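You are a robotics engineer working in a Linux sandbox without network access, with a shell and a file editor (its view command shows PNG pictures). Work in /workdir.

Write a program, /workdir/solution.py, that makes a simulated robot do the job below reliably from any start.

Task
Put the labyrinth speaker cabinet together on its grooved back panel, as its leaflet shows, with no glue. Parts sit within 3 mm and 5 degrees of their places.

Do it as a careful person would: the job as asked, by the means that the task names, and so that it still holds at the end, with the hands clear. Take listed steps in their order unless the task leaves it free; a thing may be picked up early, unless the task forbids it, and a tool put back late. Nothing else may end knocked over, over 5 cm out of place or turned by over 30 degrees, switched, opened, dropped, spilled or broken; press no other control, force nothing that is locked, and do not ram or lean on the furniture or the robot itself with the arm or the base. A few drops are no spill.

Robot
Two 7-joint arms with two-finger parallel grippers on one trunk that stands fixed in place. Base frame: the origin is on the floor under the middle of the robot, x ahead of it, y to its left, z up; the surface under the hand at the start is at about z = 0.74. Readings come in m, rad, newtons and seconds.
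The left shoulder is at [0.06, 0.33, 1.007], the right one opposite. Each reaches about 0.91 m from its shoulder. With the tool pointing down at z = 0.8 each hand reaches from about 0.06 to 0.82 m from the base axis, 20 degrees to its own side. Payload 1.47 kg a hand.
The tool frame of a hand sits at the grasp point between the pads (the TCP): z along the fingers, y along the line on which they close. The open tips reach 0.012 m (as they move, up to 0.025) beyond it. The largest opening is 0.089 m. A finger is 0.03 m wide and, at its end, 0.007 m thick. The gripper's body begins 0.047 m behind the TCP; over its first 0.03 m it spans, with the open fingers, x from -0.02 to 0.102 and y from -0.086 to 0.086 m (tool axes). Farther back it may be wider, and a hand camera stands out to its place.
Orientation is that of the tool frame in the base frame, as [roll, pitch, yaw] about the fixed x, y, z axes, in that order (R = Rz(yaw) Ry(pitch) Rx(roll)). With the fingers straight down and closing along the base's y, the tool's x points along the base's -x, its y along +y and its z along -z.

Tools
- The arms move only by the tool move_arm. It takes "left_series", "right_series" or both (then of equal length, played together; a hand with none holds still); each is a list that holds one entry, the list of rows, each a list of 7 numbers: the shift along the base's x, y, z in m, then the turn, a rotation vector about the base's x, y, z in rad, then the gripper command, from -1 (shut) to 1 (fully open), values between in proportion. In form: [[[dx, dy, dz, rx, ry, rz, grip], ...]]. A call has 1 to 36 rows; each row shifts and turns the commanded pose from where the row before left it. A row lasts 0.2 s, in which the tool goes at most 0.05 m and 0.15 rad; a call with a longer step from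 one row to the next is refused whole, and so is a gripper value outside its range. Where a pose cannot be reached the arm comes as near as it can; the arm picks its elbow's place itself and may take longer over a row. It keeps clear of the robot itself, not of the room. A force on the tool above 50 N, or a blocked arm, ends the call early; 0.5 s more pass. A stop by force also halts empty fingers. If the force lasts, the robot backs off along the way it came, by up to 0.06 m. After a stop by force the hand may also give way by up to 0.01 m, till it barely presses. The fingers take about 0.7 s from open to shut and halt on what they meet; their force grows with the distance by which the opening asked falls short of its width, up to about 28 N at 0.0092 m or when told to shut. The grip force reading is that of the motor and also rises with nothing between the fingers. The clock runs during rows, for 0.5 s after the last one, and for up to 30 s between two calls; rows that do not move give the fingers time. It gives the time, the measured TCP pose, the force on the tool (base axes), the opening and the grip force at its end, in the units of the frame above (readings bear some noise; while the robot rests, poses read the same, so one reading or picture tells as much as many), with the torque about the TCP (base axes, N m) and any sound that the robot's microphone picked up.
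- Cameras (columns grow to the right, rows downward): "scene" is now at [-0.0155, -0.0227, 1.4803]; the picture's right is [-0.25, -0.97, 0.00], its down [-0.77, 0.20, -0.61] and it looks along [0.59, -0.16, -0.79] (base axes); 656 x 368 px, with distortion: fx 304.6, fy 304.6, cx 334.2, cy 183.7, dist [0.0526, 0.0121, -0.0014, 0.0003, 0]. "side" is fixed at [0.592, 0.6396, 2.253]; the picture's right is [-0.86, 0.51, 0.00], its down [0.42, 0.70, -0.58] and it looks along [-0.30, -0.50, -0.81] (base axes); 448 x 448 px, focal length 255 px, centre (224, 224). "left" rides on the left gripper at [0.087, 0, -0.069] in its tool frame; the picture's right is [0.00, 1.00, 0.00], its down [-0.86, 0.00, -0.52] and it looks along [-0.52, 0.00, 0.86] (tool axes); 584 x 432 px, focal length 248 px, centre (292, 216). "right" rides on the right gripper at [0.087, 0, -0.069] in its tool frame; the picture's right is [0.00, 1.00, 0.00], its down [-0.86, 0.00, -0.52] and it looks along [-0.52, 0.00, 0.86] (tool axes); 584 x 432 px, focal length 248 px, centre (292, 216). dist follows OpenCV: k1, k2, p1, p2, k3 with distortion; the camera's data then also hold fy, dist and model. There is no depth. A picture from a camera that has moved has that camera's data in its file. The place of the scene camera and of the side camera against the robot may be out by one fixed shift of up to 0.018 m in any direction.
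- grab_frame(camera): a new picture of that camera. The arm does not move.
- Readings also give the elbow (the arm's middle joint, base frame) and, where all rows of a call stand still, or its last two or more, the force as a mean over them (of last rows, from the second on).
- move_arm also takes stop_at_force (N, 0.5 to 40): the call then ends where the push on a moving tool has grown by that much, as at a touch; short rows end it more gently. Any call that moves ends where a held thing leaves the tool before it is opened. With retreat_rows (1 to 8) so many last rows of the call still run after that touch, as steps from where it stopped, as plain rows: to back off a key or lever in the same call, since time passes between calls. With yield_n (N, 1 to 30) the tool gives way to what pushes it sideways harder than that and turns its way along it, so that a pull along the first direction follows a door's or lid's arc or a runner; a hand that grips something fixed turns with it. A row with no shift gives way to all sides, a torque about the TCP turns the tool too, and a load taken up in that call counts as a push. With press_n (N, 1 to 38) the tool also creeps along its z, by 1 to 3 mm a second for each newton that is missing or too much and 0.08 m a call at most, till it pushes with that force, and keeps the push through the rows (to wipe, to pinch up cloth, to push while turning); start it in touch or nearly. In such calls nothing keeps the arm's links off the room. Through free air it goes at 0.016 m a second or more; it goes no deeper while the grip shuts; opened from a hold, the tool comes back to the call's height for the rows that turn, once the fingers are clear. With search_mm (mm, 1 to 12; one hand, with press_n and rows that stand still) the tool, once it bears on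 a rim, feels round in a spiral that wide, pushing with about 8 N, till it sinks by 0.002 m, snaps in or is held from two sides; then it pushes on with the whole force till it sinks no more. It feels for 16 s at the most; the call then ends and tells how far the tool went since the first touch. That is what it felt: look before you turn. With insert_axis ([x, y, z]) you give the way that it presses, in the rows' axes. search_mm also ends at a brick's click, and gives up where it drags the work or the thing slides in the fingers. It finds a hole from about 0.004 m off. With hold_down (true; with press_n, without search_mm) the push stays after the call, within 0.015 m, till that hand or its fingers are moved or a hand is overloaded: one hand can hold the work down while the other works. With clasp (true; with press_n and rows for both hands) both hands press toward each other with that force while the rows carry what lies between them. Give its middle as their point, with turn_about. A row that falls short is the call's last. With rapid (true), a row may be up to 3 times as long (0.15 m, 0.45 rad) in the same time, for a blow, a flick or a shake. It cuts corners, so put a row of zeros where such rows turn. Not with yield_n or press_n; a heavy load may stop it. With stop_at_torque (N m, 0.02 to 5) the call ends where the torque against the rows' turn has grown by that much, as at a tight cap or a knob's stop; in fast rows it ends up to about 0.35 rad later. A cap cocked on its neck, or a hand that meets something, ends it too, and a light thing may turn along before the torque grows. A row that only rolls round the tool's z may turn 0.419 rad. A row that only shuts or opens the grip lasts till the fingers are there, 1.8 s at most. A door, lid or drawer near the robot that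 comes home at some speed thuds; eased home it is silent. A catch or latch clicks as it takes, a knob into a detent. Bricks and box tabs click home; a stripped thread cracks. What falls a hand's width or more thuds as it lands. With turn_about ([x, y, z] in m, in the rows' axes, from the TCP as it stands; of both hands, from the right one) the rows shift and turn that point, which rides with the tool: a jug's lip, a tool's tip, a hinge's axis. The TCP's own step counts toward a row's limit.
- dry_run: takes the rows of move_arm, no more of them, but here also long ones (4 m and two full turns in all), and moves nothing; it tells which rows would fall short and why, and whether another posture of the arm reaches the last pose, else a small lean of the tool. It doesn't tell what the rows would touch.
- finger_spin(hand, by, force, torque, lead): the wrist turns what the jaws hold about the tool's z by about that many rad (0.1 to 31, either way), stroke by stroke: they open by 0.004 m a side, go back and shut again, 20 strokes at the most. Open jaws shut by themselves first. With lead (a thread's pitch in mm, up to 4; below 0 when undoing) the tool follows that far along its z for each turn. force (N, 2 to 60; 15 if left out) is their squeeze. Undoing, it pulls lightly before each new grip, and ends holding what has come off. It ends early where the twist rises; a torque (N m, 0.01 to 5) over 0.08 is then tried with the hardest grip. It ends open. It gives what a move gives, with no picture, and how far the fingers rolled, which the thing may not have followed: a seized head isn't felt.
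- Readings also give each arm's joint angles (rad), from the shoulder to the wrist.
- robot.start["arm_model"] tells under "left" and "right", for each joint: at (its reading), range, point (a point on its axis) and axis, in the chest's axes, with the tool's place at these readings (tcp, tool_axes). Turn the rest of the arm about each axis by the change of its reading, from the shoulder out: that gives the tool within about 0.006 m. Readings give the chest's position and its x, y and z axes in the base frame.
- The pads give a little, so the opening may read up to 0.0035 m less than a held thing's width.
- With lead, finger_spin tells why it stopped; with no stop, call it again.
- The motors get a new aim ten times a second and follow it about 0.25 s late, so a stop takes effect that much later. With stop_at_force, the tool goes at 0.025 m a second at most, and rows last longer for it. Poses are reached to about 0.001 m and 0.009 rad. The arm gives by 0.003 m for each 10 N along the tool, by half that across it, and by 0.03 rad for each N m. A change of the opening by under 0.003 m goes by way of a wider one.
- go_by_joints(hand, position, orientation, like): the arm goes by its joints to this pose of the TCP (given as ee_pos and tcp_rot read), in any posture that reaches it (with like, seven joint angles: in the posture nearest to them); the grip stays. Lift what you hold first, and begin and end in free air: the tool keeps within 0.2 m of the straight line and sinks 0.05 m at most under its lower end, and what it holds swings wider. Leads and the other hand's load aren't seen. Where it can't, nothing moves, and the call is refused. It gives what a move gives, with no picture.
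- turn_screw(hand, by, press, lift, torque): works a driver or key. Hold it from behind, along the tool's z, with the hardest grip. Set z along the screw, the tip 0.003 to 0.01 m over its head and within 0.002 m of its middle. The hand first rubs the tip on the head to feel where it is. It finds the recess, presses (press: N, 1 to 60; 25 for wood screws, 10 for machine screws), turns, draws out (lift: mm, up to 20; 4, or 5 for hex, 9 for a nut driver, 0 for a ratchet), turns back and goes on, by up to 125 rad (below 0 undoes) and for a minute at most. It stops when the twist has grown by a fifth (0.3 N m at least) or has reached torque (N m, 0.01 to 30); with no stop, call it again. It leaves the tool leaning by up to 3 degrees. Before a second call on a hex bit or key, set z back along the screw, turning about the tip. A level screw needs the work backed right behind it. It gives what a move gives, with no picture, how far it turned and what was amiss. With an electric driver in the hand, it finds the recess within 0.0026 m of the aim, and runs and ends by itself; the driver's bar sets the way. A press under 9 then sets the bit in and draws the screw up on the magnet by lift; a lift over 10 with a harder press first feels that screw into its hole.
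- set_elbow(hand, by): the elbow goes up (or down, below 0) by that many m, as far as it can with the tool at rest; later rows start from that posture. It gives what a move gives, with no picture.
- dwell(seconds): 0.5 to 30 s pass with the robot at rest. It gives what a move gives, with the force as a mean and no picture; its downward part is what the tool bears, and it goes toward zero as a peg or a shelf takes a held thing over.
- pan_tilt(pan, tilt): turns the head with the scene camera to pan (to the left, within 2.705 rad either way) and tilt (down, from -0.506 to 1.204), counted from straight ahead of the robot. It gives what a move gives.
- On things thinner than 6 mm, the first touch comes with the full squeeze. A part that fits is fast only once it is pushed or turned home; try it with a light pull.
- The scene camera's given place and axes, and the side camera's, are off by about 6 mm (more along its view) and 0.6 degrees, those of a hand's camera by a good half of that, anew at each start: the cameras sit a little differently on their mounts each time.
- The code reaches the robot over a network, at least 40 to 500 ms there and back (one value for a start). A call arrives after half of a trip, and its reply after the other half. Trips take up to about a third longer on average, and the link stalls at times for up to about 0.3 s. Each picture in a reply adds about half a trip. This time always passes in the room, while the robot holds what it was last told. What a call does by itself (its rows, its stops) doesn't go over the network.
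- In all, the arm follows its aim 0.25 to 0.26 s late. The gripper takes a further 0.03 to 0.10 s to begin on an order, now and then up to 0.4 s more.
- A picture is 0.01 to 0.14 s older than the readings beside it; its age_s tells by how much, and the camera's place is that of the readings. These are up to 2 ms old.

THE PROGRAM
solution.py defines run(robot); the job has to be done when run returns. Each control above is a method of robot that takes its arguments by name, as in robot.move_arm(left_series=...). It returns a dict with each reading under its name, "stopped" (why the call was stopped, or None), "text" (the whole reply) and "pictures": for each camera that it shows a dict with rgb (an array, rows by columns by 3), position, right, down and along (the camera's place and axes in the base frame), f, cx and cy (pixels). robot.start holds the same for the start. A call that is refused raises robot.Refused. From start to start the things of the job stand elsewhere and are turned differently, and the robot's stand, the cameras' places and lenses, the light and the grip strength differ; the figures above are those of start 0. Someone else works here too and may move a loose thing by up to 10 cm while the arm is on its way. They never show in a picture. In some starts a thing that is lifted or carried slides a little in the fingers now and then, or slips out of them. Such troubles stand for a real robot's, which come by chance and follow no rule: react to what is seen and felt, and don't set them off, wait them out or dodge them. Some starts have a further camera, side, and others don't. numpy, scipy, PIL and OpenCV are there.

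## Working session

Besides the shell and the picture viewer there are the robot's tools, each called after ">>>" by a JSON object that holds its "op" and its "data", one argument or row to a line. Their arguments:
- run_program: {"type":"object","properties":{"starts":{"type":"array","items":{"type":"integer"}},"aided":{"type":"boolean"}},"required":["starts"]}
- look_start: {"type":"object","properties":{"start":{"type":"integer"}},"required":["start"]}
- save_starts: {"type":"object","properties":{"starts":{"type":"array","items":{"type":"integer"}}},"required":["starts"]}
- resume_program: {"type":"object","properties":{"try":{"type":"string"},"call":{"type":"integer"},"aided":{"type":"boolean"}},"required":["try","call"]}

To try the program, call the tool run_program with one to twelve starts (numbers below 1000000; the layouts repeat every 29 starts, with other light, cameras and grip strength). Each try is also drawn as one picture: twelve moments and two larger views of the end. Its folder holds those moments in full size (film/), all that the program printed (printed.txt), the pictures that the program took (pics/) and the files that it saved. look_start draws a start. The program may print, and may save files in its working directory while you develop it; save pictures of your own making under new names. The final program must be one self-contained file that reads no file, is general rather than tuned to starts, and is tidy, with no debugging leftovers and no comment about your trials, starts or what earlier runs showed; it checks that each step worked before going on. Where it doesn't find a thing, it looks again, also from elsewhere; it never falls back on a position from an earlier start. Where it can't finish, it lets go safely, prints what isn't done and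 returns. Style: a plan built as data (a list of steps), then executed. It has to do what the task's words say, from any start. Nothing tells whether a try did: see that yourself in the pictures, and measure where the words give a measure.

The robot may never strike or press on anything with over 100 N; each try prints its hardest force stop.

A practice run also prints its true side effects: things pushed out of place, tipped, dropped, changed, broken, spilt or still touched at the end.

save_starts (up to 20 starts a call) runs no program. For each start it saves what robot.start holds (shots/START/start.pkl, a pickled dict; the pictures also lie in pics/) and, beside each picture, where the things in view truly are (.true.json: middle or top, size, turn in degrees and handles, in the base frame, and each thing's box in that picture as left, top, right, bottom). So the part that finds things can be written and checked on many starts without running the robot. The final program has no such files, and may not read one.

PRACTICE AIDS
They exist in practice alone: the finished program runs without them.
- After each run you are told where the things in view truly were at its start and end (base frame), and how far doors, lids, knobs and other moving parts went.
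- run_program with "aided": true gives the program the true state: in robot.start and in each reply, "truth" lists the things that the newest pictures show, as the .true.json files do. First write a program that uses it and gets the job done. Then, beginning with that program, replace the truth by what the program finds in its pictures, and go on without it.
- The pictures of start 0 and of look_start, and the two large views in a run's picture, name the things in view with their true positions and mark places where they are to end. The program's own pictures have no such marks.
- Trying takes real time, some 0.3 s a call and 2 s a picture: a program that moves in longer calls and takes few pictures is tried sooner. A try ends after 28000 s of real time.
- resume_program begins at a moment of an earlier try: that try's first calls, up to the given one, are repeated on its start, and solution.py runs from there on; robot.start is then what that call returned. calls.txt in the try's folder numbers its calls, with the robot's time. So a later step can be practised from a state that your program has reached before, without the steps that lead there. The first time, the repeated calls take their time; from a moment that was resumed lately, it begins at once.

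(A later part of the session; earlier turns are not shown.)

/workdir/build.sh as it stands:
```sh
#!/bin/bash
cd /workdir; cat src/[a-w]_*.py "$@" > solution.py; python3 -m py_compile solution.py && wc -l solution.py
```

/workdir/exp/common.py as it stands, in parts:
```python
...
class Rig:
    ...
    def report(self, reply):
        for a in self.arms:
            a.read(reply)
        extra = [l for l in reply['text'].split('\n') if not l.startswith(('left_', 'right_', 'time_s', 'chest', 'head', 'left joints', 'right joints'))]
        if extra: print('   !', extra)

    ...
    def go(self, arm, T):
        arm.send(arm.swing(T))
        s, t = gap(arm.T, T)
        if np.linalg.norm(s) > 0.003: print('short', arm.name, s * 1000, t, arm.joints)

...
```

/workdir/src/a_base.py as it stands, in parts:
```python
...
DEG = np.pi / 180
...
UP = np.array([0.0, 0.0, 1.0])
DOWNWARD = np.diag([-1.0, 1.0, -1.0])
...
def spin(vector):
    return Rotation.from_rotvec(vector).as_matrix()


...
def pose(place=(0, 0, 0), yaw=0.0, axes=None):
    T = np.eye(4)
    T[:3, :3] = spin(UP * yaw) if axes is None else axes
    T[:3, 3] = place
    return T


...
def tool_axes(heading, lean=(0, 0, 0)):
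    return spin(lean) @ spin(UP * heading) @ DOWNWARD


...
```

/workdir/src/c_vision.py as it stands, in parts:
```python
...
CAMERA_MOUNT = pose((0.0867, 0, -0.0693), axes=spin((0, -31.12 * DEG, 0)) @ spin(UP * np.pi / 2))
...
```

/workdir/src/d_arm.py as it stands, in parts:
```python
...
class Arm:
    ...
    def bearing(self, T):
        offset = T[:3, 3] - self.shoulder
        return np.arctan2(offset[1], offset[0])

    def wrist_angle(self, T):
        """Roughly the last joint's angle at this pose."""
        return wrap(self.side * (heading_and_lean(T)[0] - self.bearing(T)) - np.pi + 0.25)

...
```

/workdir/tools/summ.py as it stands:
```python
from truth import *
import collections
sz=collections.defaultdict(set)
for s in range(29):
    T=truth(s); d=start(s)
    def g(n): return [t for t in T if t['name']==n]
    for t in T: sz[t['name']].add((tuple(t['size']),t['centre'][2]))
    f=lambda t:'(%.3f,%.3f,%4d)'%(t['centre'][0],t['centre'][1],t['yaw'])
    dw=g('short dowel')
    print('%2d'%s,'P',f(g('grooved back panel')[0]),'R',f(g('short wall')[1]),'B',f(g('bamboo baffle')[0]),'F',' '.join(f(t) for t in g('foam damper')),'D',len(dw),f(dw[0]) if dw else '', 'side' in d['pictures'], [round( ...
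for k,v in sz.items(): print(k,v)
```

```bash
cd /workdir && cat exp/common.py exp/e4.py tools/truth.py tools/dev.py tools/mont.py && python3 tools/summ.py
```

```text
import sys, pickle
sys.path.insert(0, '/workdir/tools')
from dev import draw
np.set_printoptions(suppress=True, precision=2, linewidth=200)


class Rig:
    def __init__(self, robot):
        self.robot = robot
        self.arms = [Arm(robot, n, self.report) for n in ('left', 'right')]
        self.left, self.right = self.arms
        self.n = 0

    def report(self, reply):
        for a in self.arms:
            a.read(reply)
        extra = [l for l in reply['text'].split('\n') if not l.startswith(('left_', 'right_', 'time_s', 'chest', 'head', 'left joints', 'right joints'))]
        if extra: print('   !', extra)

    def shot(self, arm):
        return View(arm, self.robot.grab_frame(camera=arm.name)['pictures'][arm.name], self.arms)

    def go(self, arm, T):
        arm.send(arm.swing(T))
        s, t = gap(arm.T, T)
        if np.linalg.norm(s) > 0.003: print('short', arm.name, s * 1000, t, arm.joints)

    def look(self, arm, target, heading, pitch, dist):
        R = spin(UP * heading) @ spin((0, pitch, 0)) @ DOWNWARD
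        C = pose(axes=R) @ CAMERA_MOUNT
        self.go(arm, pose(np.array(target) - unit(C[:3, 2] - 0.2 * C[:3, 1]) * dist - C[:3, 3], axes=R))
        return self.shot(arm)

    def save(self, view, bodies, name, others=None):
        self.n += 1
        cv2.imwrite(f'dbg{self.n:02d}_{name}.png', draw(view, bodies, others))


def show(name, T):
    print(name, T[:3, 3] * 1000, Rotation.from_matrix(T[:3, :3]).as_euler('xyz', degrees=True))


def layout0():
    B = {}
    B['panel'] = Body(PANEL, pose((.498, -.093, .7475), -26 * DEG))
    B['baffle'] = Body(BAFFLE, pose((.589, -.308, .774), -84 * DEG))
    B['rack'] = Body(RACK, pose((.669, .244, .75), -68 * DEG))
    for i, s in enumerate([DIVIDER] * 3 + [SHORT_WALL] * 2 + [LONG_WALL] * 2):
        B[f'b{i}'] = Body(s, B['rack'].T @ pose((0, .04 * (i - 3), .028)))
    B['f0'] = Body(DAMPER, pose((.735, .003, .763), 159 * DEG))
    B['f1'] = Body(DAMPER, pose((.514, .1, .763), -142 * DEG))
    B['block'] = Body(BLOCK, pose((.74, -.219, .75), -106 * DEG))
    for i in range(4):
        B[f'd{i}'] = Body(DOWEL, B['block'].T @ pose((.036 * (i - 1.5), 0, .014)))
    return B


def calibrate(g, B):
    c = B['panel'].T[:3, 3]
    views = []
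    g.go(g.left, pose((.4, .45, 1.0), axes=tool_axes(40 * DEG)))
    for h, p, d in ((0, 20, .26), (-90, 10, .2), (-180, 20, .22), (-250, 10, .26)):
        views.append(g.look(g.right, c, h * DEG, p * DEG, d))
    g.go(g.right, pose((.4, -.45, 1.0), axes=tool_axes(-90 * DEG)))
    for h, p, d in ((0, 10, .26), (90, 10, .2), (170, 20, .22), (250, 10, .26)):
        views.append(g.look(g.left, c, h * DEG, p * DEG, d))
    f = fit(B['panel'], views, list(B.values()), ON_TABLE, (12, 10, 8, 6, 4, 3, 2, 1.5, 1.5), g.arms)
    print(f); show('panel', B['panel'].T)
    for a in g.arms: show(a.name, inverse(CAMERA_MOUNT) @ a.mount)
    return views


def servo(arm, goal, tol=0.25e-3, n=8, axis=None):
    arm.move(goal, .01)
    for k in range(n):
        s, t = gap(arm.T, goal)
        e = np.linalg.norm(s[:2]) if axis is None else abs(s @ axis)
        if e < tol: break
        arm.send([pose(arm.aim[:3, 3] + s * .8, axes=spin(t * .8) @ arm.aim[:3, :3])], still=1)
    s, t = gap(arm.T, goal)
    return k, s * 1000, t * 1000


def grab_board(g, arm, b, ALL, x=0, flip=False):
    c = b.T[:3, 3] + UP * .03
    G = b.T @ pose((x, 0, .03 - .025 + .024), axes=tool_axes(np.pi * flip))
    h = heading_and_lean(G)[0]
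    arm.grip = .03
    g.go(arm, raised(G, .07)); v = g.shot(arm)
    print('fit', fit(b, [v], ALL, ON_TABLE * [.3, .3, 1, 1, 1, .3], (5, 4, 3, 2, 1.5))); show('board', b.T); g.save(v, ALL, 'rack')
    G = b.T @ pose((x, 0, .03 - .025 + .024), axes=tool_axes(np.pi * flip))
    arm.move(G, .01, stop_at_force=8); print(servo(arm, G))
    arm.set_grip(0); print('shut', arm.opening, arm.force, arm.torque)
    b.holder = arm; b.T = inverse(arm.T) @ b.T; show('expected', b.T)
    arm.move(raised(arm.aim, .02), .004); print('up', arm.force, arm.torque)
    arm.move(raised(arm.aim, .07), .02)
    v = g.shot(arm); f = fit(b, [v], ALL, FREE * .3, (6, 4, 3, 2, 1.5)); print(f.support, f.count, f.spread * 1000); show('in hand', b.T); g.save(v, ALL, 'hand')


def run(robot):
    g = Rig(robot); L, R = g.arms
    g.go(R, pose((.35, -.45, 1.0), axes=tool_axes(-90 * DEG)))
    G = pose((.5, -.05, .95), axes=tool_axes(120 * DEG))
    like = [-L.bearing(G) - .45, .6, .65, 1.7, -.35, 1.2, float(L.wrist_angle(G))]
    t0 = time.time()
    r = robot.go_by_joints(hand='left', position=list(G[:3, 3]), orientation=list(Rotation.from_matrix(G[:3, :3]).as_euler('xyz')), like=like)
    g.report(r); print(r['time_s'], time.time() - t0, like, L.joints); L.aim = G.copy()
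    def pr(tag):
        v = g.shot(L); s, t = gap(L.aim, v.tools['left']); s0, t0 = gap(G, L.aim)
        print(tag, s0 * 1000, t0 * 1000, '| err', s * 1000, t * 1000, (L.joints * 1000).astype(int))
    pr('0')
    for k in range(12): L.send([shifted(L.aim, [0, .00025, 0])], still=1); pr('y')
    for k in range(8): L.send([shifted(L.aim, [0, -.00025, 0])], still=1); pr('-y')
    for k in range(8): L.send([shifted(L.aim, [0, .00025, 0])], still=1, stop_at_force=5); pr('yF')
    for k in range(8): L.send([shifted(L.aim, [0, 0, -.0005])], still=1); pr('z')
    for k in range(8): L.send([L.aim @ pose(yaw=.0015)], still=1); pr('yaw')
    for k in range(6):
        A = L.aim.copy(); L.send([shifted(A, [0, 0, .004]), A], still=2); pr('bounce')
    for k in range(4):
        A = L.aim.copy(); L.send([shifted(A, [0.003, 0, 0]), A], still=2); pr('bounce x')
    for k in range(3):
        g.report(robot.dwell(seconds=3)); pr('dwell')
import time
import json,glob,pickle,numpy as np
def truth(s):
    out=[]
    for f in sorted(glob.glob(f'/workdir/shots/{s}/pics/*.true.json')):
        for t in json.load(open(f))['things']:
            if not any(o['name']==t['name'] and o['centre']==t['centre'] for o in out): out.append(t)
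    return out
def start(s): return pickle.load(open(f'/workdir/shots/{s}/start.pkl','rb'))
if __name__=='__main__':
    for s in range(29):
        T=truth(s); d=start(s)
        print('==',s,d['left_ee_pos'],d['right_ee_pos'],d['chest position'],d['head pan, tilt'],list(d['pictures']))
        for t in T: print('  ',t['name'],t['centre'],t['size'],t['yaw'],t['tilt'])
import sys, os, pickle, time
import numpy as np, cv2
def draw(view, bodies, others=None, scale=2, ns=None):
    im=cv2.resize(np.clip(view.image,0,255).astype(np.uint8)[...,::-1],None,fx=scale,fy=scale,interpolation=cv2.INTER_CUBIC).copy()
    for b in bodies:
        pts,pix,nor,br=view.visible_edges(b,bodies if others is None else others)
        if not len(pts): continue
        off,f=view.find_edges(pix,nor,br,1.5)
        for p,o,k in zip(pix,off,f):
            q=(p+.5)*scale-.5
            cv2.circle(im,(int(round(q[0]*16)),int(round(q[1]*16))),14,(0,255,0) if k and abs(o)<.8 else (0,0,255),-1,cv2.LINE_AA,4)
    return im
import cv2,sys,numpy as np
def mont(ims,out,cols=2,scale=1):
    ims=[cv2.imread(i) if isinstance(i,str) else i for i in ims]
    ims=[cv2.resize(i,None,fx=scale,fy=scale,interpolation=cv2.INTER_CUBIC) if scale!=1 else i for i in ims]
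    H=max(i.shape[0] for i in ims);W=max(i.shape[1] for i in ims)
    ims=[cv2.copyMakeBorder(i,0,H-i.shape[0],0,W-i.shape[1],0) for i in ims]
    while len(ims)%cols: ims.append(np.zeros_like(ims[0]))
    cv2.imwrite(out,np.vstack([np.hstack(ims[i:i+cols]) for i in range(0,len(ims),cols)]))
if __name__=='__main__':
    mont(sys.argv[4:],sys.argv[1],int(sys.argv[2]),float(sys.argv[3]))
 0 P (0.498,-0.093, -26) R (0.669,0.244, -68) B (0.589,-0.308, -84) F (0.735,0.003, 159) (0.514,0.100,-142) D 4 (0.756,-0.167,-106) True [0.43, 0.17, 1.06] [0.61, -0.26, 0.99] [-3.142, 0.0, -3.141] [3.141, 0.0, -3.14]
 1 P (0.478,-0.100,-133) R (0.605,0.256, -90) B (0.565,-0.376,-122) F (0.715,0.071, 117) (0.549,0.101,-136) D 4 (0.762,-0.230, -97) True [0.43, 0.18, 1.05] [0.45, -0.67, 1.05] [-3.141, 0.0, 3.141] [3.141, 0.0, -3.142]
 2 P (0.586,-0.079, -89) R (0.568,0.157, -69) B (0.532,-0.382, -62) F (0.452,-0.058,  62) (0.751,-0.064,-151) D 0  True [0.37, 0.11, 1.07] [0.43, -0.18, 1.05] [-3.141, 0.0, 3.141] [3.142, 0.002, -3.141]
 3 P (0.400,-0.181, 108) R (0.627,0.124, -84) B (0.508,-0.461,-114) F (0.628,-0.032, -28) (0.737,-0.170, 101) D 4 (0.590,-0.162, -65) True [0.49, 0.62, 1.03] [0.43, -0.3, 1.0] [-3.142, 0.0, -3.141] [-3.142, 0.0, -3.141]
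 4 P (0.443,-0.161, 111) R (0.520,0.198, -86) B (0.530,-0.427, -66) F (0.470,0.053,  18) (0.712,-0.162,   8) D 3 (0.718,-0.299, -83) True [0.43, 0.16, 1.0] [0.31, -0.64, 1.08] [3.142, 0.0, -3.141] [3.142, 0.0, 3.141]
 5 P (0.533,0.024,  66) R (0.635,0.269, -89) B (0.541,-0.270, -93) F (0.789,0.020, -57) (0.705,-0.095, -37) D 4 (0.714,-0.220,-100) True [0.46, 0.28, 0.98] [0.46, -0.66, 1.01] [3.142, 0.0, 3.141] [-3.141, 0.0, -3.141]
 6 P (0.465,-0.001,   1) R (0.622,0.218,-103) B (0.517,-0.286,-126) F (0.673,-0.088,-125) (0.721,-0.180,  10) D 1 (0.725,-0.260, -63) True [0.44, 0.68, 1.03] [0.35, -0.61, 1.02] [3.141, 0.0, 3.142] [-3.141, 0.0, 3.141]
 7 P (0.562,-0.012, -92) R (0.543,0.231, -69) B (0.549,-0.374, -65) F (0.395,0.003,  50) (0.704,-0.086, -97) D 4 (0.720,-0.177, -83) True [0.45, 0.25, 1.01] [0.45, -0.67, 0.98] [3.141, 0.0, -3.141] [-3.141, 0.0, -3.142]
 8 P (0.547,0.017, 122) R (0.629,0.257, -93) B (0.595,-0.285,-100) F (0.743,0.101, -87) (0.727,-0.029, -27) D 4 (0.748,-0.107, -84) True [0.4, 0.23, 1.05] [0.44, -0.16, 1.05] [-3.141, 0.0, 3.142] [-3.141, 0.002, -3.141]
 9 P (0.541,-0.128,-100) R (0.636,0.187, -95) B (0.524,-0.424,-109) F (0.721,-0.024,-114) (0.694,-0.145, 100) D 0  True [0.47, 0.64, 0.99] [0.32, -0.63, 1.03] [-3.142, 0.0, -3.141] [-3.142, 0.0, 3.141]
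10 P (0.429,-0.030,  21) R (0.509,0.242, -86) B (0.539,-0.247,-104) F (0.689,0.080, -64) (0.697,-0.313, -27) D 4 (0.701,-0.061, -82) True [0.49, 0.21, 0.99] [0.41, -0.21, 1.06] [-3.142, 0.0, 3.141] [3.141, 0.0, -3.142]
11 P (0.490,-0.034,  34) R (0.580,0.216, -74) B (0.484,-0.384, -61) F (0.691,-0.003,-103) (0.764,0.023, -20) D 4 (0.718,-0.106, -71) True [0.4, 0.23, 1.06] [0.46, -0.66, 1.08] [-3.141, 0.0, -3.142] [3.142, 0.0, 3.141]
12 P (0.501,-0.189,  18) R (0.653,0.182, -82) B (0.604,-0.395, -98) F (0.698,-0.064, 129) (0.517,0.008,  53) D 1 (0.743,-0.214, -80) True [0.47, 0.65, 1.06] [0.33, -0.63, 1.05] [3.141, 0.0, -3.142] [-3.142, 0.0, -3.141]
13 P (0.499,-0.150, -53) R (0.590,0.144, -80) B (0.543,-0.473, -76) F (0.704,-0.058, -25) (0.775,0.163, 175) D 4 (0.720,-0.244, -84) True [0.44, 0.13, 1.01] [0.34, -0.62, 1.06] [-3.142, 0.0, 3.142] [3.141, 0.0, -3.141]
14 P (0.492,-0.076, -88) R (0.632,0.248, -91) B (0.474,-0.356, -89) F (0.596,0.118, -83) (0.622,-0.203,-179) D 2 (0.659,-0.276,-112) True [0.46, 0.66, 1.03] [0.34, -0.62, 1.0] [3.141, 0.0, -3.142] [-3.141, 0.0, -3.141]
15 P (0.476,-0.041,-172) R (0.545,0.257, -73) B (0.559,-0.296, -87) F (0.563,0.112, -51) (0.666,0.008, 180) D 4 (0.702,-0.137, -86) True [0.43, 0.17, 1.0] [0.43, -0.16, 1.05] [3.141, 0.0, 3.142] [-3.141, 0.001, 3.141]
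16 P (0.493,0.027, 153) R (0.650,0.333, -66) B (0.483,-0.265, -88) F (0.747,0.101, 170) (0.758,-0.017,   9) D 4 (0.735,-0.140, -91) True [0.47, 0.27, 1.0] [0.57, -0.2, 0.98] [3.141, 0.0, -3.14] [-3.142, 0.0, -3.14]
17 P (0.597,-0.015,-180) R (0.605,0.231, -82) B (0.500,-0.317,-104) F (0.837,0.343,  70) (0.763,-0.302,-156) D 4 (0.664,-0.222, -79) True [0.43, 0.17, 1.07] [0.43, -0.17, 1.07] [-3.142, 0.0, -3.141] [-3.141, 0.002, -3.141]
18 P (0.577,-0.170, 101) R (0.581,0.195, -65) B (0.559,-0.395,-103) F (0.736,-0.090, -15) (0.752,-0.417, -87) D 0  True [0.46, 0.06, 0.98] [0.4, -0.23, 1.08] [3.141, 0.0, -3.141] [-3.142, 0.0, -3.141]
19 P (0.415,-0.051, 177) R (0.629,0.202, -70) B (0.551,-0.354, -79) F (0.623,0.015,-137) (0.700,-0.046, -25) D 4 (0.705,-0.161, -96) True [0.46, 0.2, 1.04] [0.44, -0.15, 1.06] [-3.142, 0.0, -3.142] [3.142, 0.002, 3.141]
20 P (0.469,-0.060,-110) R (0.631,0.168, -77) B (0.514,-0.358, -68) F (0.685,0.002,  75) (0.700,-0.090, 111) D 4 (0.699,-0.235, -75) True [0.44, 0.14, 1.06] [0.4, -0.23, 1.08] [-3.141, 0.0, 3.141] [-3.141, 0.0, -3.14]
21 P (0.456,0.026, 107) R (0.623,0.230, -93) B (0.536,-0.356,-112) F (0.649,-0.151,-171) (0.898,-0.256,   6) D 4 (0.722,-0.210, -89) True [0.43, 0.17, 1.05] [0.35, -0.6, 1.08] [-3.141, 0.0, -3.141] [-3.141, 0.0, -3.142]
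22 P (0.413,-0.188,  17) R (0.593,0.155, -75) B (0.566,-0.469, -77) F (0.615,-0.082,-106) (0.724,-0.180,  88) D 4 (0.616,-0.177, -70) True [0.49, 0.62, 1.02] [0.47, -0.32, 1.03] [3.142, 0.0, -3.141] [3.141, 0.0, 3.142]
23 P (0.530,-0.081, -53) R (0.565,0.246, -98) B (0.526,-0.380, -70) F (0.731,-0.024, 110) (0.466,0.109, -49) D 4 (0.713,-0.249, -91) True [0.41, 0.21, 1.03] [0.42, -0.2, 1.08] [3.141, 0.0, 3.142] [-3.142, 0.0, 3.141]
24 P (0.585,-0.070, -90) R (0.603,0.237, -90) B (0.510,-0.383, -64) F (0.422,-0.108, -50) (0.764,-0.055,  48) D 2 (0.710,-0.234, -92) True [0.49, 0.21, 0.99] [0.35, -0.6, 1.03] [3.141, 0.0, -3.141] [-3.141, 0.0, 3.141]
25 P (0.435,0.094,   6) R (0.620,0.292, -68) B (0.531,-0.308,-116) F (0.861,0.233,-112) (0.723,-0.358, 162) D 4 (0.710,-0.095, -80) True [0.47, 0.25, 1.02] [0.43, -0.17, 1.02] [3.141, 0.0, -3.14] [3.142, 0.0, 3.141]
26 P (0.470,-0.123,  50) R (0.515,0.198,-119) B (0.474,-0.399, -88) F (0.653,-0.016, 168) (0.728,-0.138,-125) D 4 (0.697,-0.231, -77) True [0.43, 0.16, 1.03] [0.49, -0.23, 0.99] [-3.142, 0.0, 3.142] [3.141, 0.0, -3.142]
27 P (0.535,-0.130, -15) R (0.532,0.246, -67) B (0.539,-0.333,-113) F (0.895,0.173,-135) (0.452,0.092,-111) D 1 (0.724,-0.247, -94) True [0.4, 0.23, 1.08] [0.43, -0.17, 1.07] [-3.141, 0.0, -3.141] [-3.142, 0.002, -3.141]
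28 P (0.507,-0.101,  26) R (0.660,0.245, -89) B (0.532,-0.387,-109) F (0.696,-0.012, 172) (0.601,0.151, -79) D 4 (0.713,-0.195, -91) True [0.34, 0.62, 0.98] [0.45, -0.66, 1.0] [3.141, 0.0, 3.141] [3.141, 0.0, 3.141]
grooved back panel {((0.24, 0.16, 0.015), 0.747)}
long wall {((0.23, 0.012, 0.06), 0.778)}
short wall {((0.125, 0.012, 0.06), 0.778)}
walnut divider {((0.088, 0.009, 0.06), 0.778)}
foam damper {((0.039, 0.046, 0.046), 0.763)}
short dowel {((0.006, 0.006, 0.03), 0.764)}
bamboo baffle {((0.24, 0.16, 0.012), 0.774)}
panel rest {((0.12, 0.1, 0.028), 0.754)}
blue terminal pack {((0.062, 0.044, 0.021), 0.75)}
panel rack {((0.08, 0.28, 0.02), 0.75)}
dowel block {((0.15, 0.04, 0.02), 0.75)}
black banana plug {((0.012, 0.012, 0.056), 0.746)}
yellow capacitor {((0.046, 0.032, 0.021), 0.75)}
black coil {((0.048, 0.048, 0.021), 0.75)}
blue banana plug {((0.012, 0.012, 0.056), 0.746)}
green banana plug {((0.012, 0.012, 0.056), 0.746)}
```

```bash
cd /workdir && ls shots/0 shots/0/pics runs/ && python3 tools/mont.py view/m0.png 2 1.3 shots/0/pics/*scene.png shots/0/pics/*left.png shots/0/pics/*right.png shots/0/pics/*side.png && python3 tools/mont.py view/m1.png 3 1 shots/{1,5,12,13,17,21,25,27,28}/pics/*scene.png
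```

```text
runs/:
003_start8
004_start0
005_start0
006_start0
007_start0
008_start0
009_start0
010_start0

shots/0:
pics
start.pkl

shots/0/pics:
000_left.json
000_left.png
000_left.true.json
000_right.json
000_right.png
000_right.true.json
000_scene.json
000_scene.png
000_scene.true.json
000_side.json
000_side.png
000_side.true.json
```

View /workdir/view/m0.png

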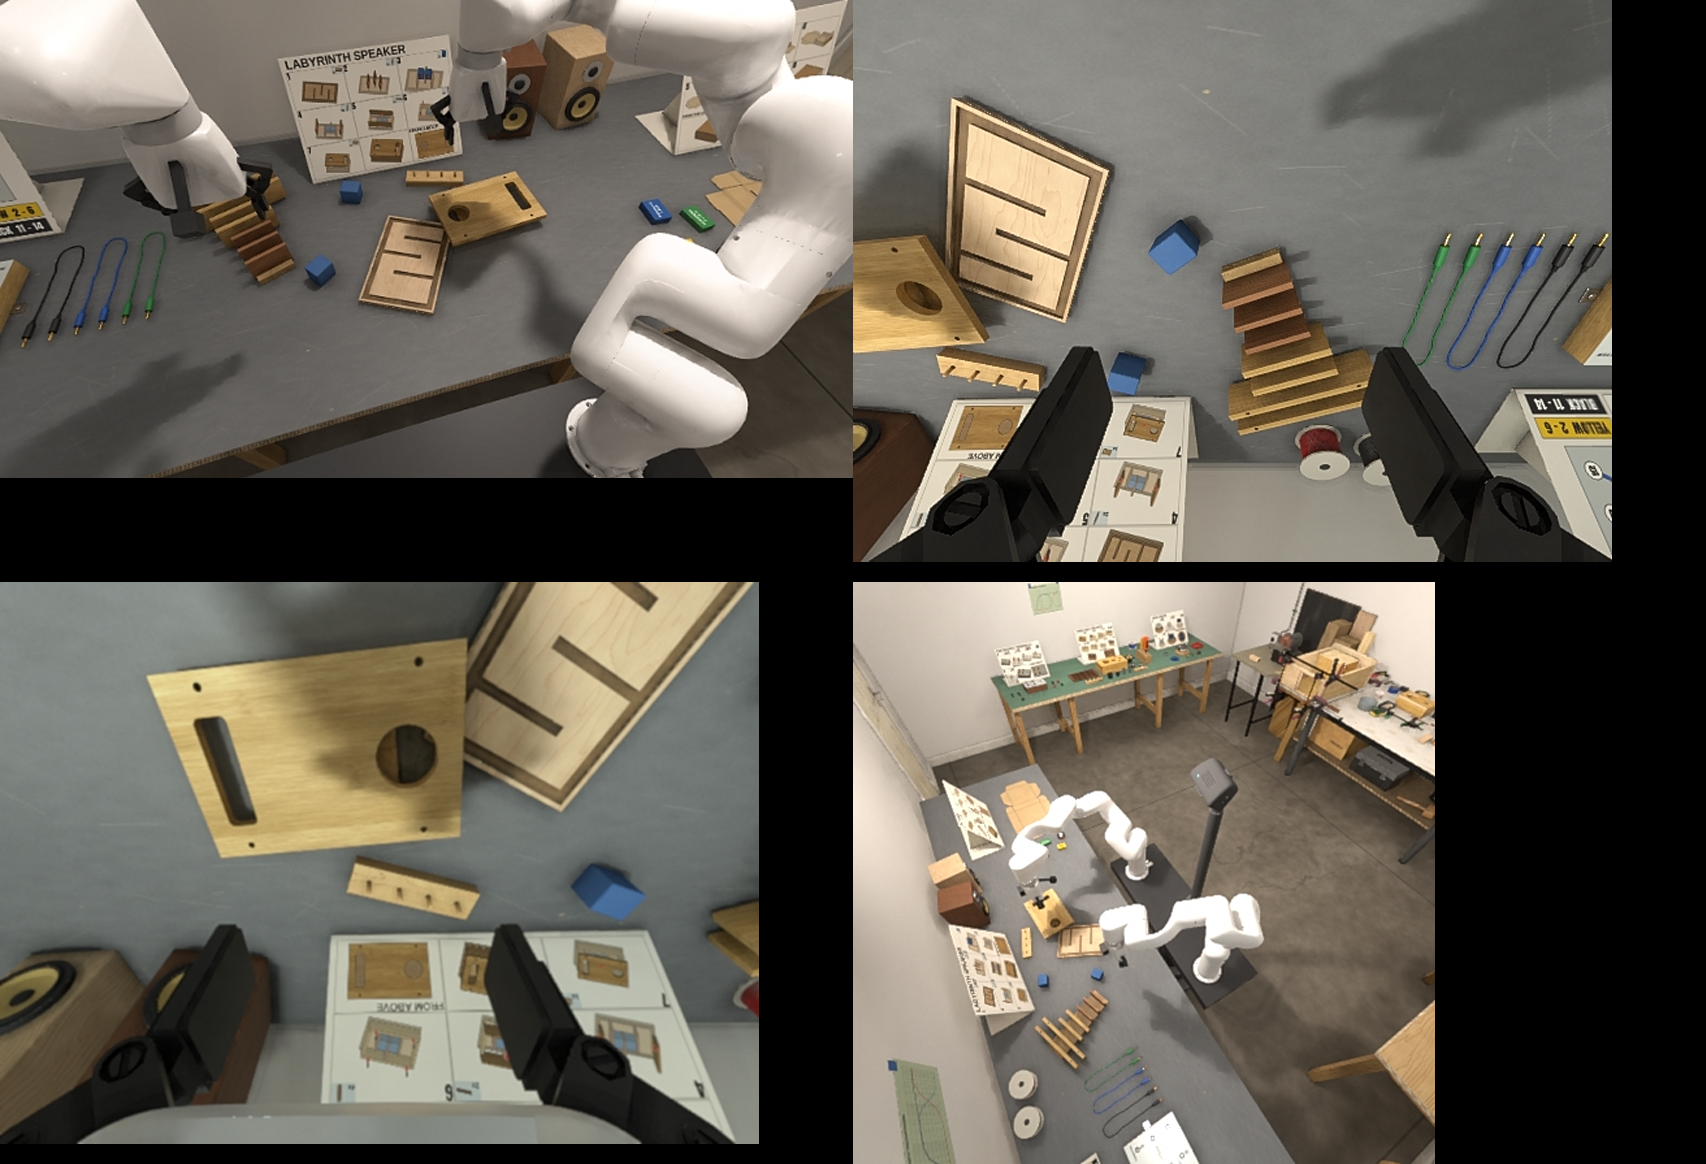

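View /workdir/view/m1.png

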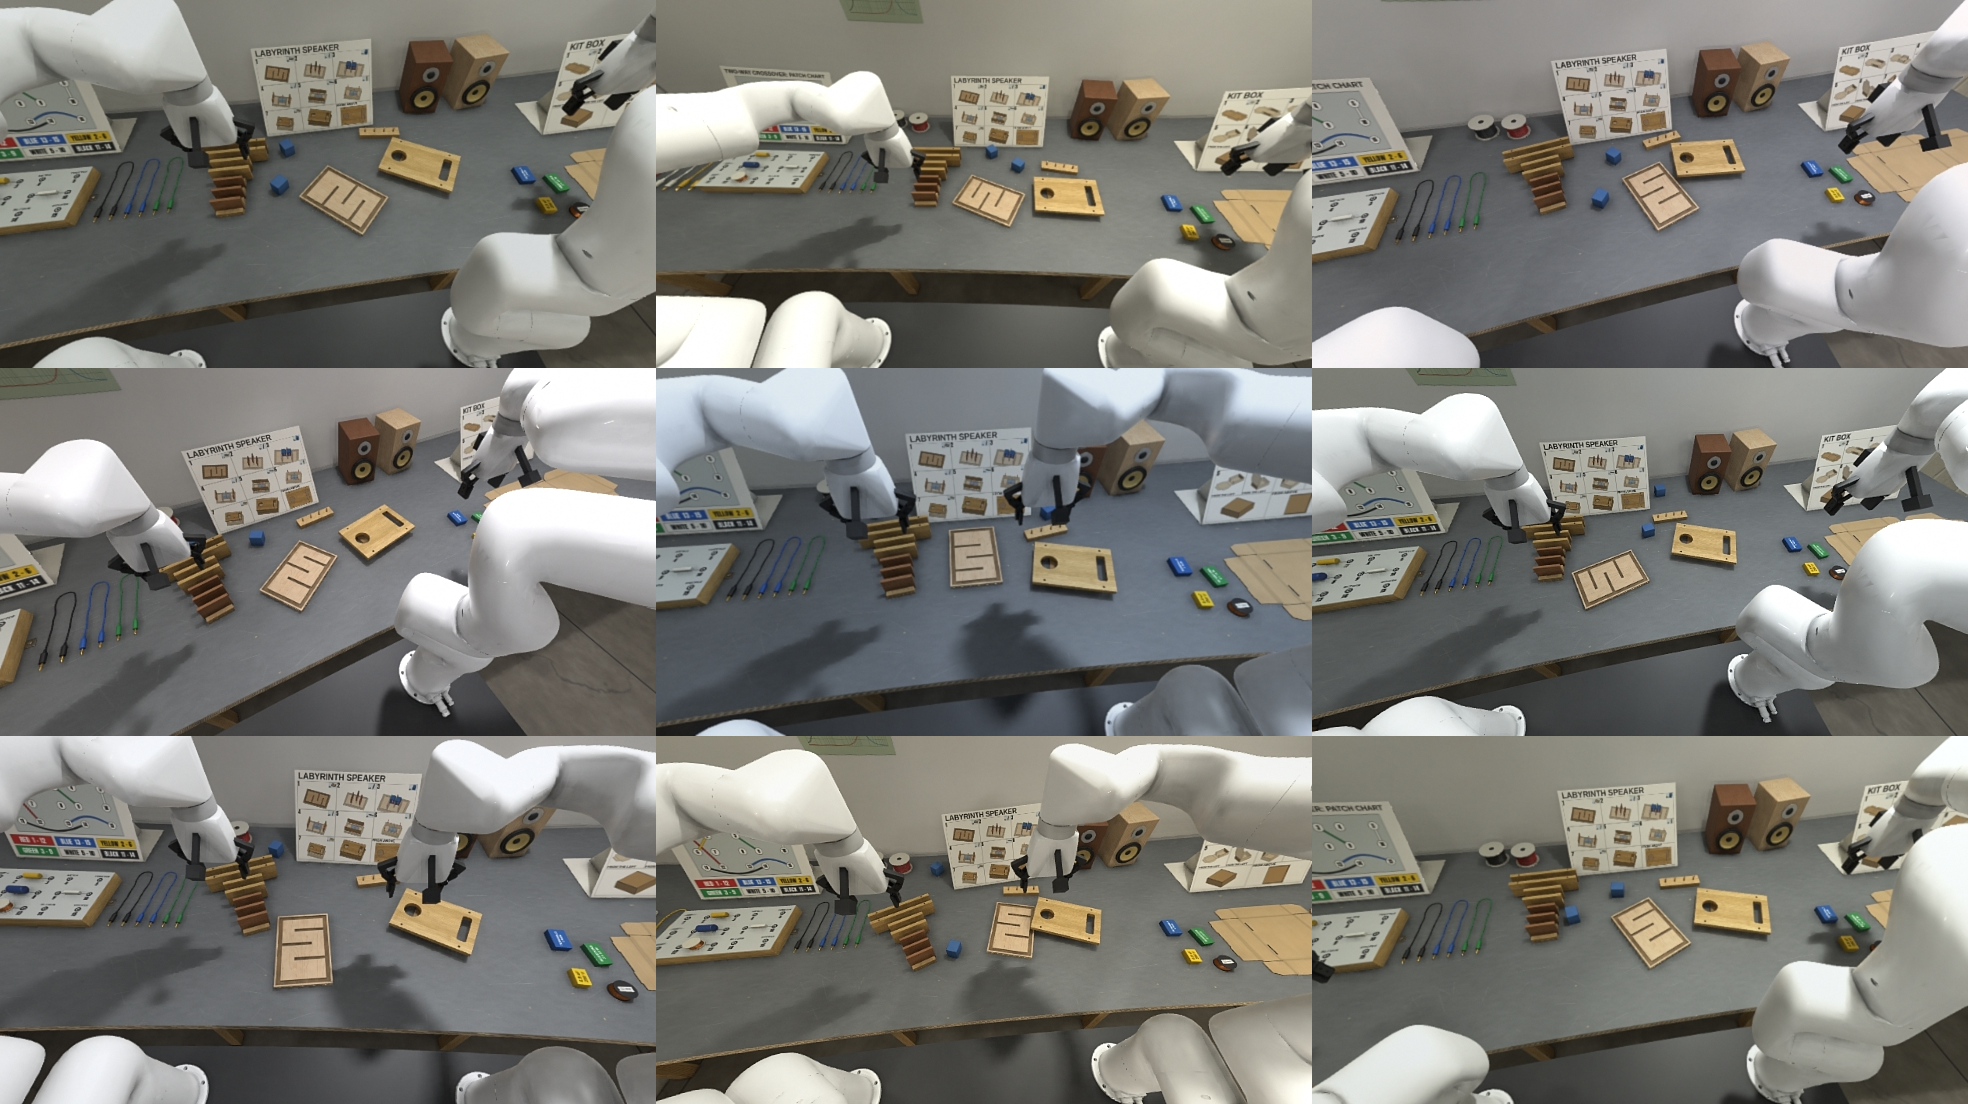

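```bash
cd /workdir && ls view | head -50 && python3 tools/mont.py view/m0.png 3 1.1 runs/005_start0/pics/{005,007,009,012,014,016}_right.png
```

```text
a.png
b.png
m0.png
m1.png
scenes0.png
scenes1.png
scenes2.png
scenes3.png
scenes4.png
```

View /workdir/view/m0.png

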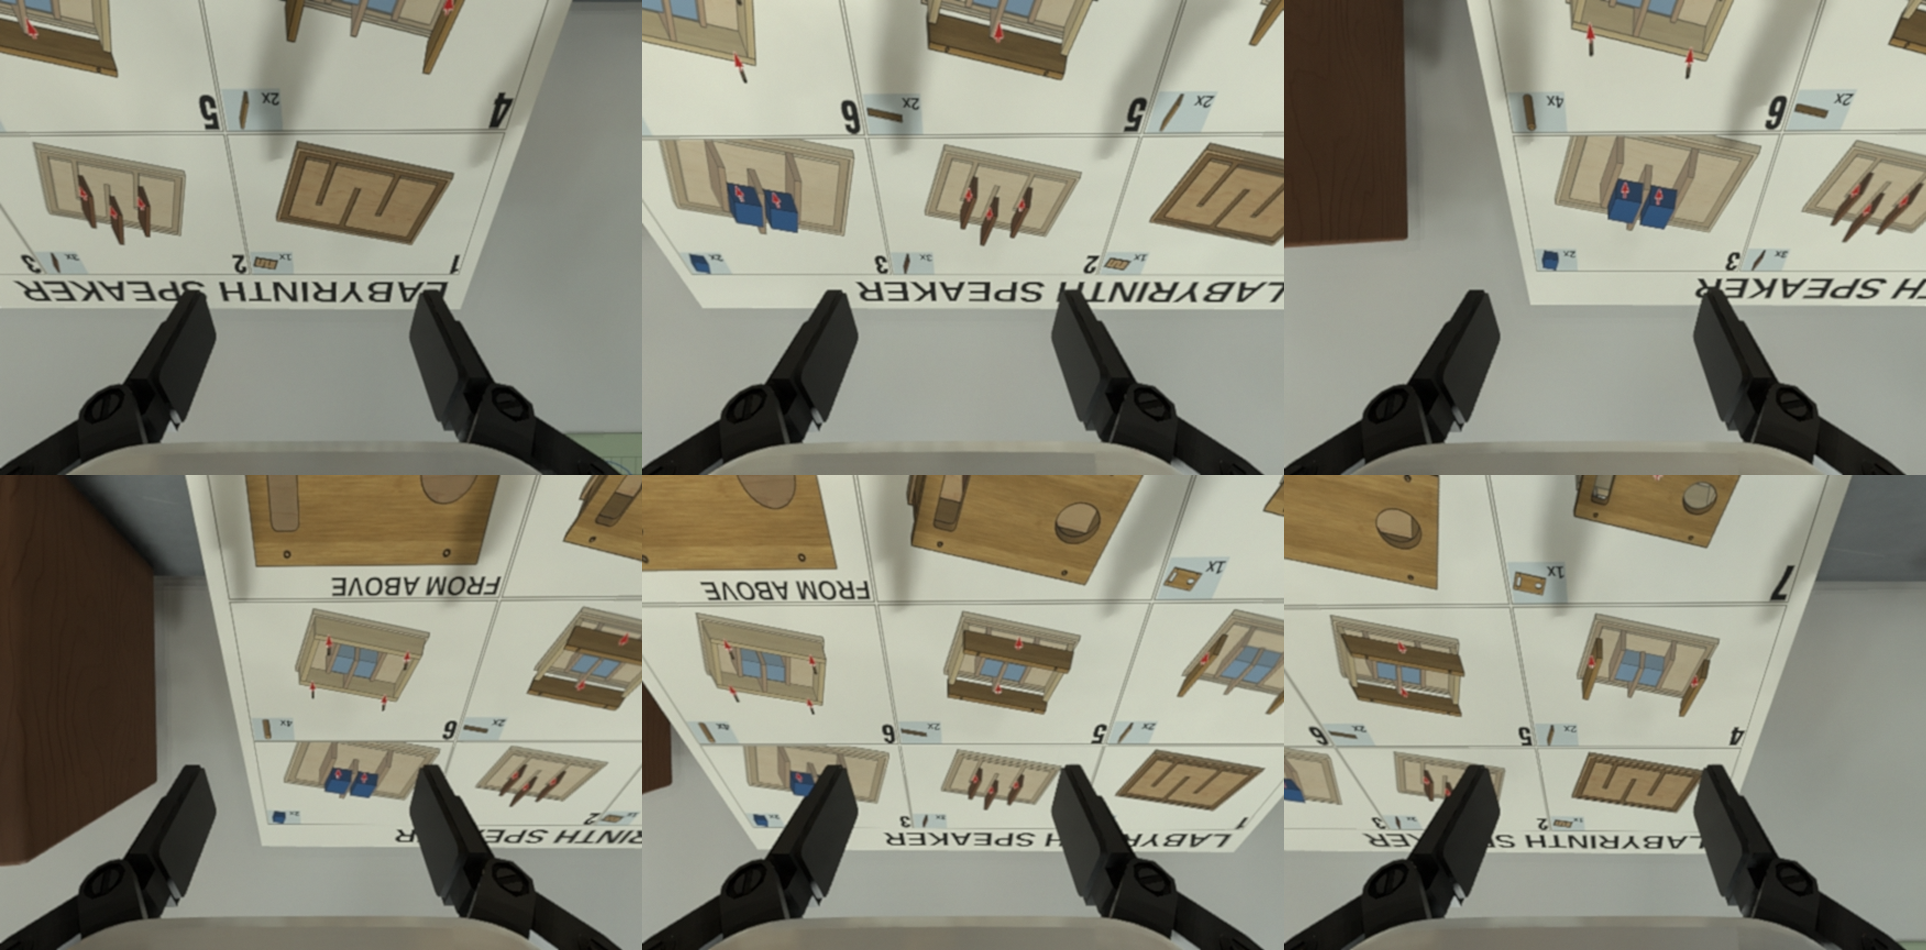

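```bash
cd /workdir && ls start0/pics pics runs/005_start0 && cat start0/pics/000_left.json | head -60; python3 tools/mont.py view/m0.png 2 1.5 start0/pics/000_scene.png start0/pics/000_left.png
```

```text
pics:

runs/005_start0:
calls.txt
film
film.png
pics
printed.txt
solution.py

start0/pics:
000_left.json
000_left.png
000_right.json
000_right.png
000_scene.json
000_scene.png
000_side.json
000_side.png
{"position": [0.3425, 0.1716, 1.1301], "right": [-0.0007, 1.0, -0.0001], "down": [0.8563, 0.0007, 0.5164], "along": [0.5164, 0.0004, -0.8563], "f": 247.7, "cx": 292.0, "cy": 216.0, "age_s": 0.04}
```

View /workdir/view/m0.png

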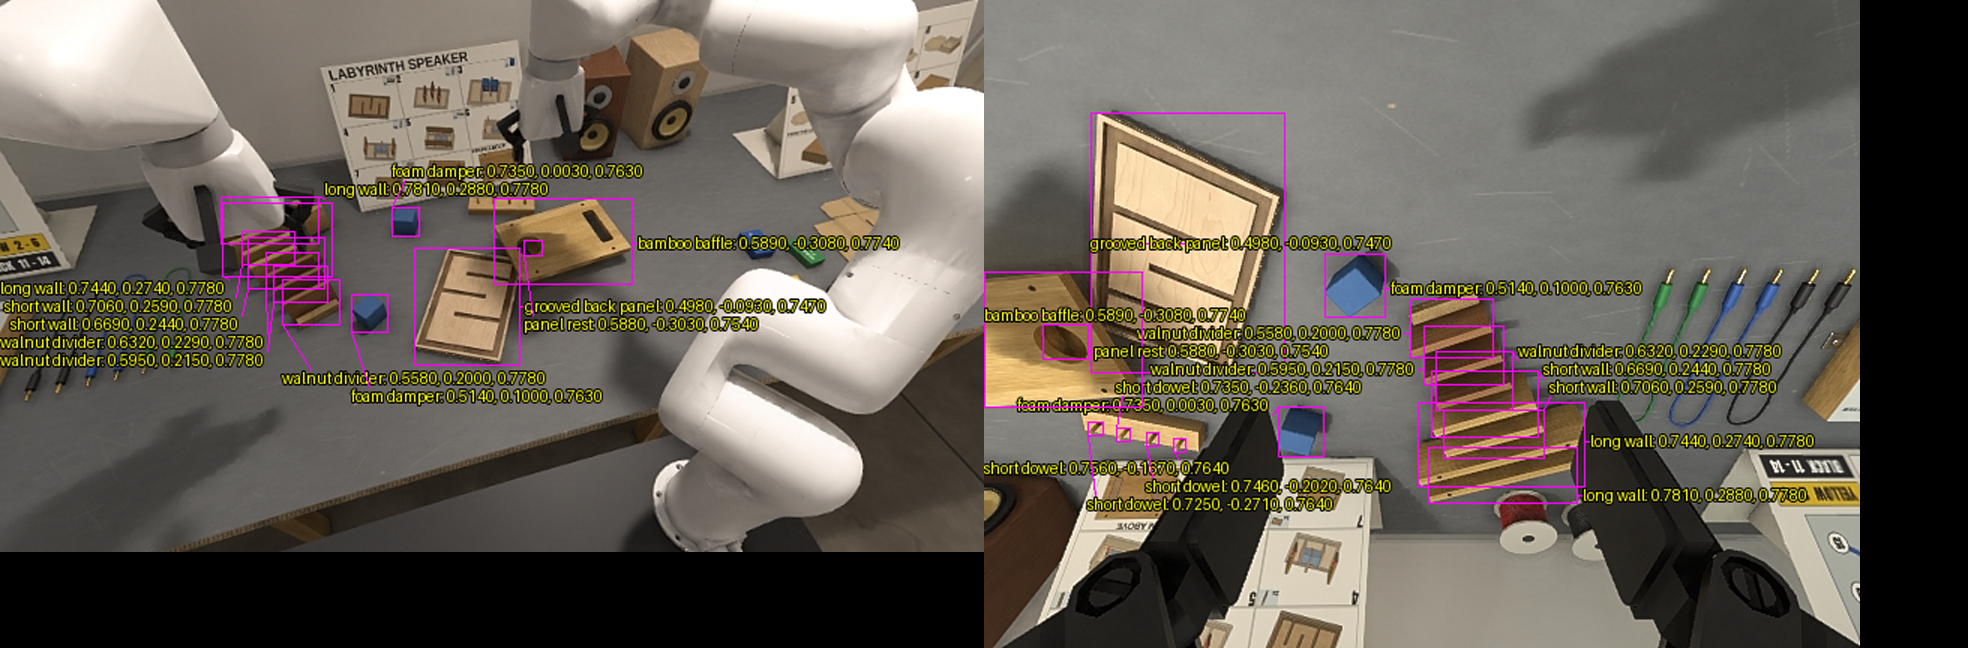

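```bash
cd /workdir && df -h . | tail -1 && cat runs/010_start0/calls.txt | head -8 && ls runs/010_start0/pics | head -4 && cat > exp/e5.py <<'EOF'


def fly(g, arm, G):
    like = [-arm.side * arm.bearing(G) - .45, .6, .65, 1.7, -.35, 1.2, float(arm.wrist_angle(G))]
    r = g.robot.go_by_joints(hand=arm.name, position=list(G[:3, 3]), orientation=list(Rotation.from_matrix(G[:3, :3]).as_euler('xyz')), like=like)
    g.report(r); arm.aim = G.copy()
    return r['time_s']


def eye_pose(eye, heading, pitch):
    R = spin(UP * heading) @ spin((0, pitch, 0)) @ DOWNWARD
    return pose(np.array(eye) - R @ CAMERA_MOUNT[:3, 3], axes=R)


def run(robot):
    g = Rig(robot); L, R = g.arms
    log = []
    def shot(arm):
        p = robot.grab_frame(camera=arm.name)['pictures'][arm.name]
        log.append(dict(arm=arm.name, picture=p, T={a.name: a.T.copy() for a in g.arms}, opening={a.name: a.opening for a in g.arms}))
    park = lambda a: pose((.36, .56 * a.side, 1.05), axes=tool_axes(90 * DEG * a.side))
    fly(g, R, park(R))
    for arm in (L, R):
        s = arm.side
        for i, (eye, h, p) in enumerate((((.50, .04, 1.19), 80, 15), ((.64, .30, 1.15), 110, 10))):
            G = eye_pose((eye[0], eye[1] * s, eye[2]), h * DEG * s, p * DEG)
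            if i == 0: t = fly(g, arm, G)
            else: g.go(arm, G)
            shot(arm)
        g.go(arm, park(arm))
    pickle.dump(log, open('views.pkl', 'wb'))
    print(t, L.joints, R.joints)
EOF
./build.sh exp/common.py exp/e5.py
```

```text
/dev/vda        252G  1.7G   80G   3% /
1 3.4 s move_arm
2 7.0 s go_by_joints
3 7.0 s grab_frame
4 8.1 s move_arm
5 8.1 s grab_frame
6 9.1 s move_arm
7 9.2 s grab_frame
8 10.2 s move_arm
000_left.json
000_left.png
000_right.json
000_right.png
587 solution.py
```

>>> {"op": "run_program", "data": {
  "starts": [17,21]
}}

```text
start 17: the program ran to its end; ended at 22 s after 11 calls; force stops 0; side effects: none; picture: runs/011_start17/film.png
truly, at the start (base frame, m): grooved back panel middle [0.597, -0.015, 0.747], turned -180.0 degrees; long wall middle [0.724, 0.248, 0.778], turned -82.0 degrees; long wall middle [0.684, 0.242, 0.778], turned -82.0 degrees; short wall middle [0.645, 0.237, 0.778], turned -82.0 degrees; short wall middle [0.605, 0.231, 0.778], turned -82.0 degrees; walnut divider middle [0.566, 0.225, 0.778], turned -82.0 degrees; walnut divider middle [0.526, 0.22, 0.778], turned -82.0 degrees; walnut divider middle [0.487, 0.214, 0.778], turned -82.0 degrees; foam damper middle [0.837, 0.343, 0.763], turned 70.0 degrees; foam damper middle [0.763, -0.302, 0.763], turned -156.0 degrees; short dowel middle [0.664, -0.222, 0.764], turned -79.0 degrees; short dowel middle [0.671, -0.257, 0.764], turned -79.0 degrees; short dowel middle [0.678, -0.293, 0.764], turned -79.0 degrees; short dowel middle [0.684, -0.328, 0.764], turned -79.0 degrees; bamboo baffle middle [0.5, -0.317, 0.774], turned -104.0 degrees; panel rest middle [0.501, -0.312, 0.754], turned -104.0 degrees
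truly, at the end (base frame, m): grooved back panel middle [0.597, -0.015, 0.747], turned -180.0 degrees; long wall middle [0.724, 0.248, 0.778], turned -82.0 degrees; long wall middle [0.684, 0.242, 0.778], turned -82.0 degrees; short wall middle [0.645, 0.237, 0.778], turned -82.0 degrees; short wall middle [0.605, 0.231, 0.778], turned -82.0 degrees; walnut divider middle [0.566, 0.225, 0.778], turned -82.0 degrees; walnut divider middle [0.526, 0.22, 0.778], turned -82.0 degrees; walnut divider middle [0.487, 0.214, 0.778], turned -82.0 degrees; foam damper middle [0.837, 0.343, 0.763], turned 70.0 degrees; foam damper middle [0.763, -0.302, 0.763], turned -156.0 degrees; bamboo baffle middle [0.5, -0.317, 0.774], turned -104.0 degrees; yellow capacitor middle [0.36, -0.655, 0.75], turned -6.0 degrees; blue terminal pack middle [0.48, -0.655, 0.75], turned -3.0 degrees; black coil middle [0.33, -0.74, 0.75], turned -90.0 degrees; blue banana plug middle [0.53, 0.575, 0.746], turned -90.0 degrees; green banana plug middle [0.53, 0.535, 0.746], turned -90.0 degrees
15.1 [-0.95 -0.36  0.25  2.15  0.09  1.34 -2.31] [-0.76 -0.35  0.09  2.15  0.03  1.34 -2.25]

start 21: the program ran to its end; ended at 24 s after 11 calls; force stops 0; side effects: none; picture: runs/011_start21/film.png
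truly, at the start (base frame, m): grooved back panel middle [0.456, 0.026, 0.747], turned 107.0 degrees; long wall middle [0.743, 0.225, 0.778], turned -93.0 degrees; long wall middle [0.703, 0.227, 0.778], turned -93.0 degrees; short wall middle [0.663, 0.228, 0.778], turned -93.0 degrees; short wall middle [0.623, 0.23, 0.778], turned -93.0 degrees; walnut divider middle [0.583, 0.232, 0.778], turned -93.0 degrees; walnut divider middle [0.543, 0.234, 0.778], turned -93.0 degrees; walnut divider middle [0.504, 0.236, 0.778], turned -93.0 degrees; foam damper middle [0.649, -0.151, 0.763], turned -171.0 degrees; foam damper middle [0.898, -0.256, 0.763], turned 6.0 degrees; short dowel middle [0.722, -0.21, 0.764], turned -89.0 degrees; short dowel middle [0.723, -0.246, 0.764], turned -89.0 degrees; short dowel middle [0.723, -0.282, 0.764], turned -89.0 degrees; short dowel middle [0.724, -0.318, 0.764], turned -89.0 degrees; bamboo baffle middle [0.536, -0.356, 0.774], turned -112.0 degrees; yellow capacitor middle [0.36, -0.705, 0.75], turned -6.0 degrees
truly, at the end (base frame, m): grooved back panel middle [0.456, 0.026, 0.747], turned 107.0 degrees; long wall middle [0.743, 0.225, 0.778], turned -93.0 degrees; long wall middle [0.703, 0.227, 0.778], turned -93.0 degrees; short wall middle [0.663, 0.228, 0.778], turned -93.0 degrees; short wall middle [0.623, 0.23, 0.778], turned -93.0 degrees; walnut divider middle [0.583, 0.232, 0.778], turned -93.0 degrees; walnut divider middle [0.543, 0.234, 0.778], turned -93.0 degrees; walnut divider middle [0.504, 0.236, 0.778], turned -93.0 degrees; foam damper middle [0.649, -0.151, 0.763], turned -171.0 degrees; foam damper middle [0.898, -0.256, 0.763], turned 6.0 degrees; bamboo baffle middle [0.536, -0.356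, 0.774], turned -112.0 degrees; yellow capacitor middle [0.36, -0.705, 0.75], turned -6.0 degrees; blue banana plug middle [0.53, 0.565, 0.746], turned -90.0 degrees; blue banana plug middle [0.53, 0.525, 0.746], turned -90.0 degrees; black banana plug middle [0.53, 0.605, 0.746], turned -90.0 degrees; blue terminal pack middle [0.48, -0.705, 0.75], turned -3.0 degrees
17.0 [-0.96 -0.36  0.26  2.15  0.09  1.34 -2.31] [-0.76 -0.35  0.09  2.15  0.03  1.34 -2.25]
```

```bash
cd /workdir && cat runs/011_start17/calls.txt; python3 tools/mont.py view/m0.png 4 0.85 runs/011_start17/pics/0[0-9][1-9]*.png runs/011_start21/pics/0[0-9][1-9]*.png; ls runs/011_start17/pics
```

```text
1 3.2 s go_by_joints
2 5.7 s go_by_joints
3 6.2 s grab_frame
4 9.3 s move_arm
5 9.7 s grab_frame
6 12.9 s move_arm
7 15.1 s go_by_joints
8 15.5 s grab_frame
9 18.7 s move_arm
10 19.1 s grab_frame
11 22.3 s move_arm
000_left.json
000_left.png
000_right.json
000_right.png
000_scene.json
000_scene.png
000_side.json
000_side.png
004_left.json
004_left.png
006_left.json
006_left.png
010_right.json
010_right.png
013_right.json
013_right.png
```

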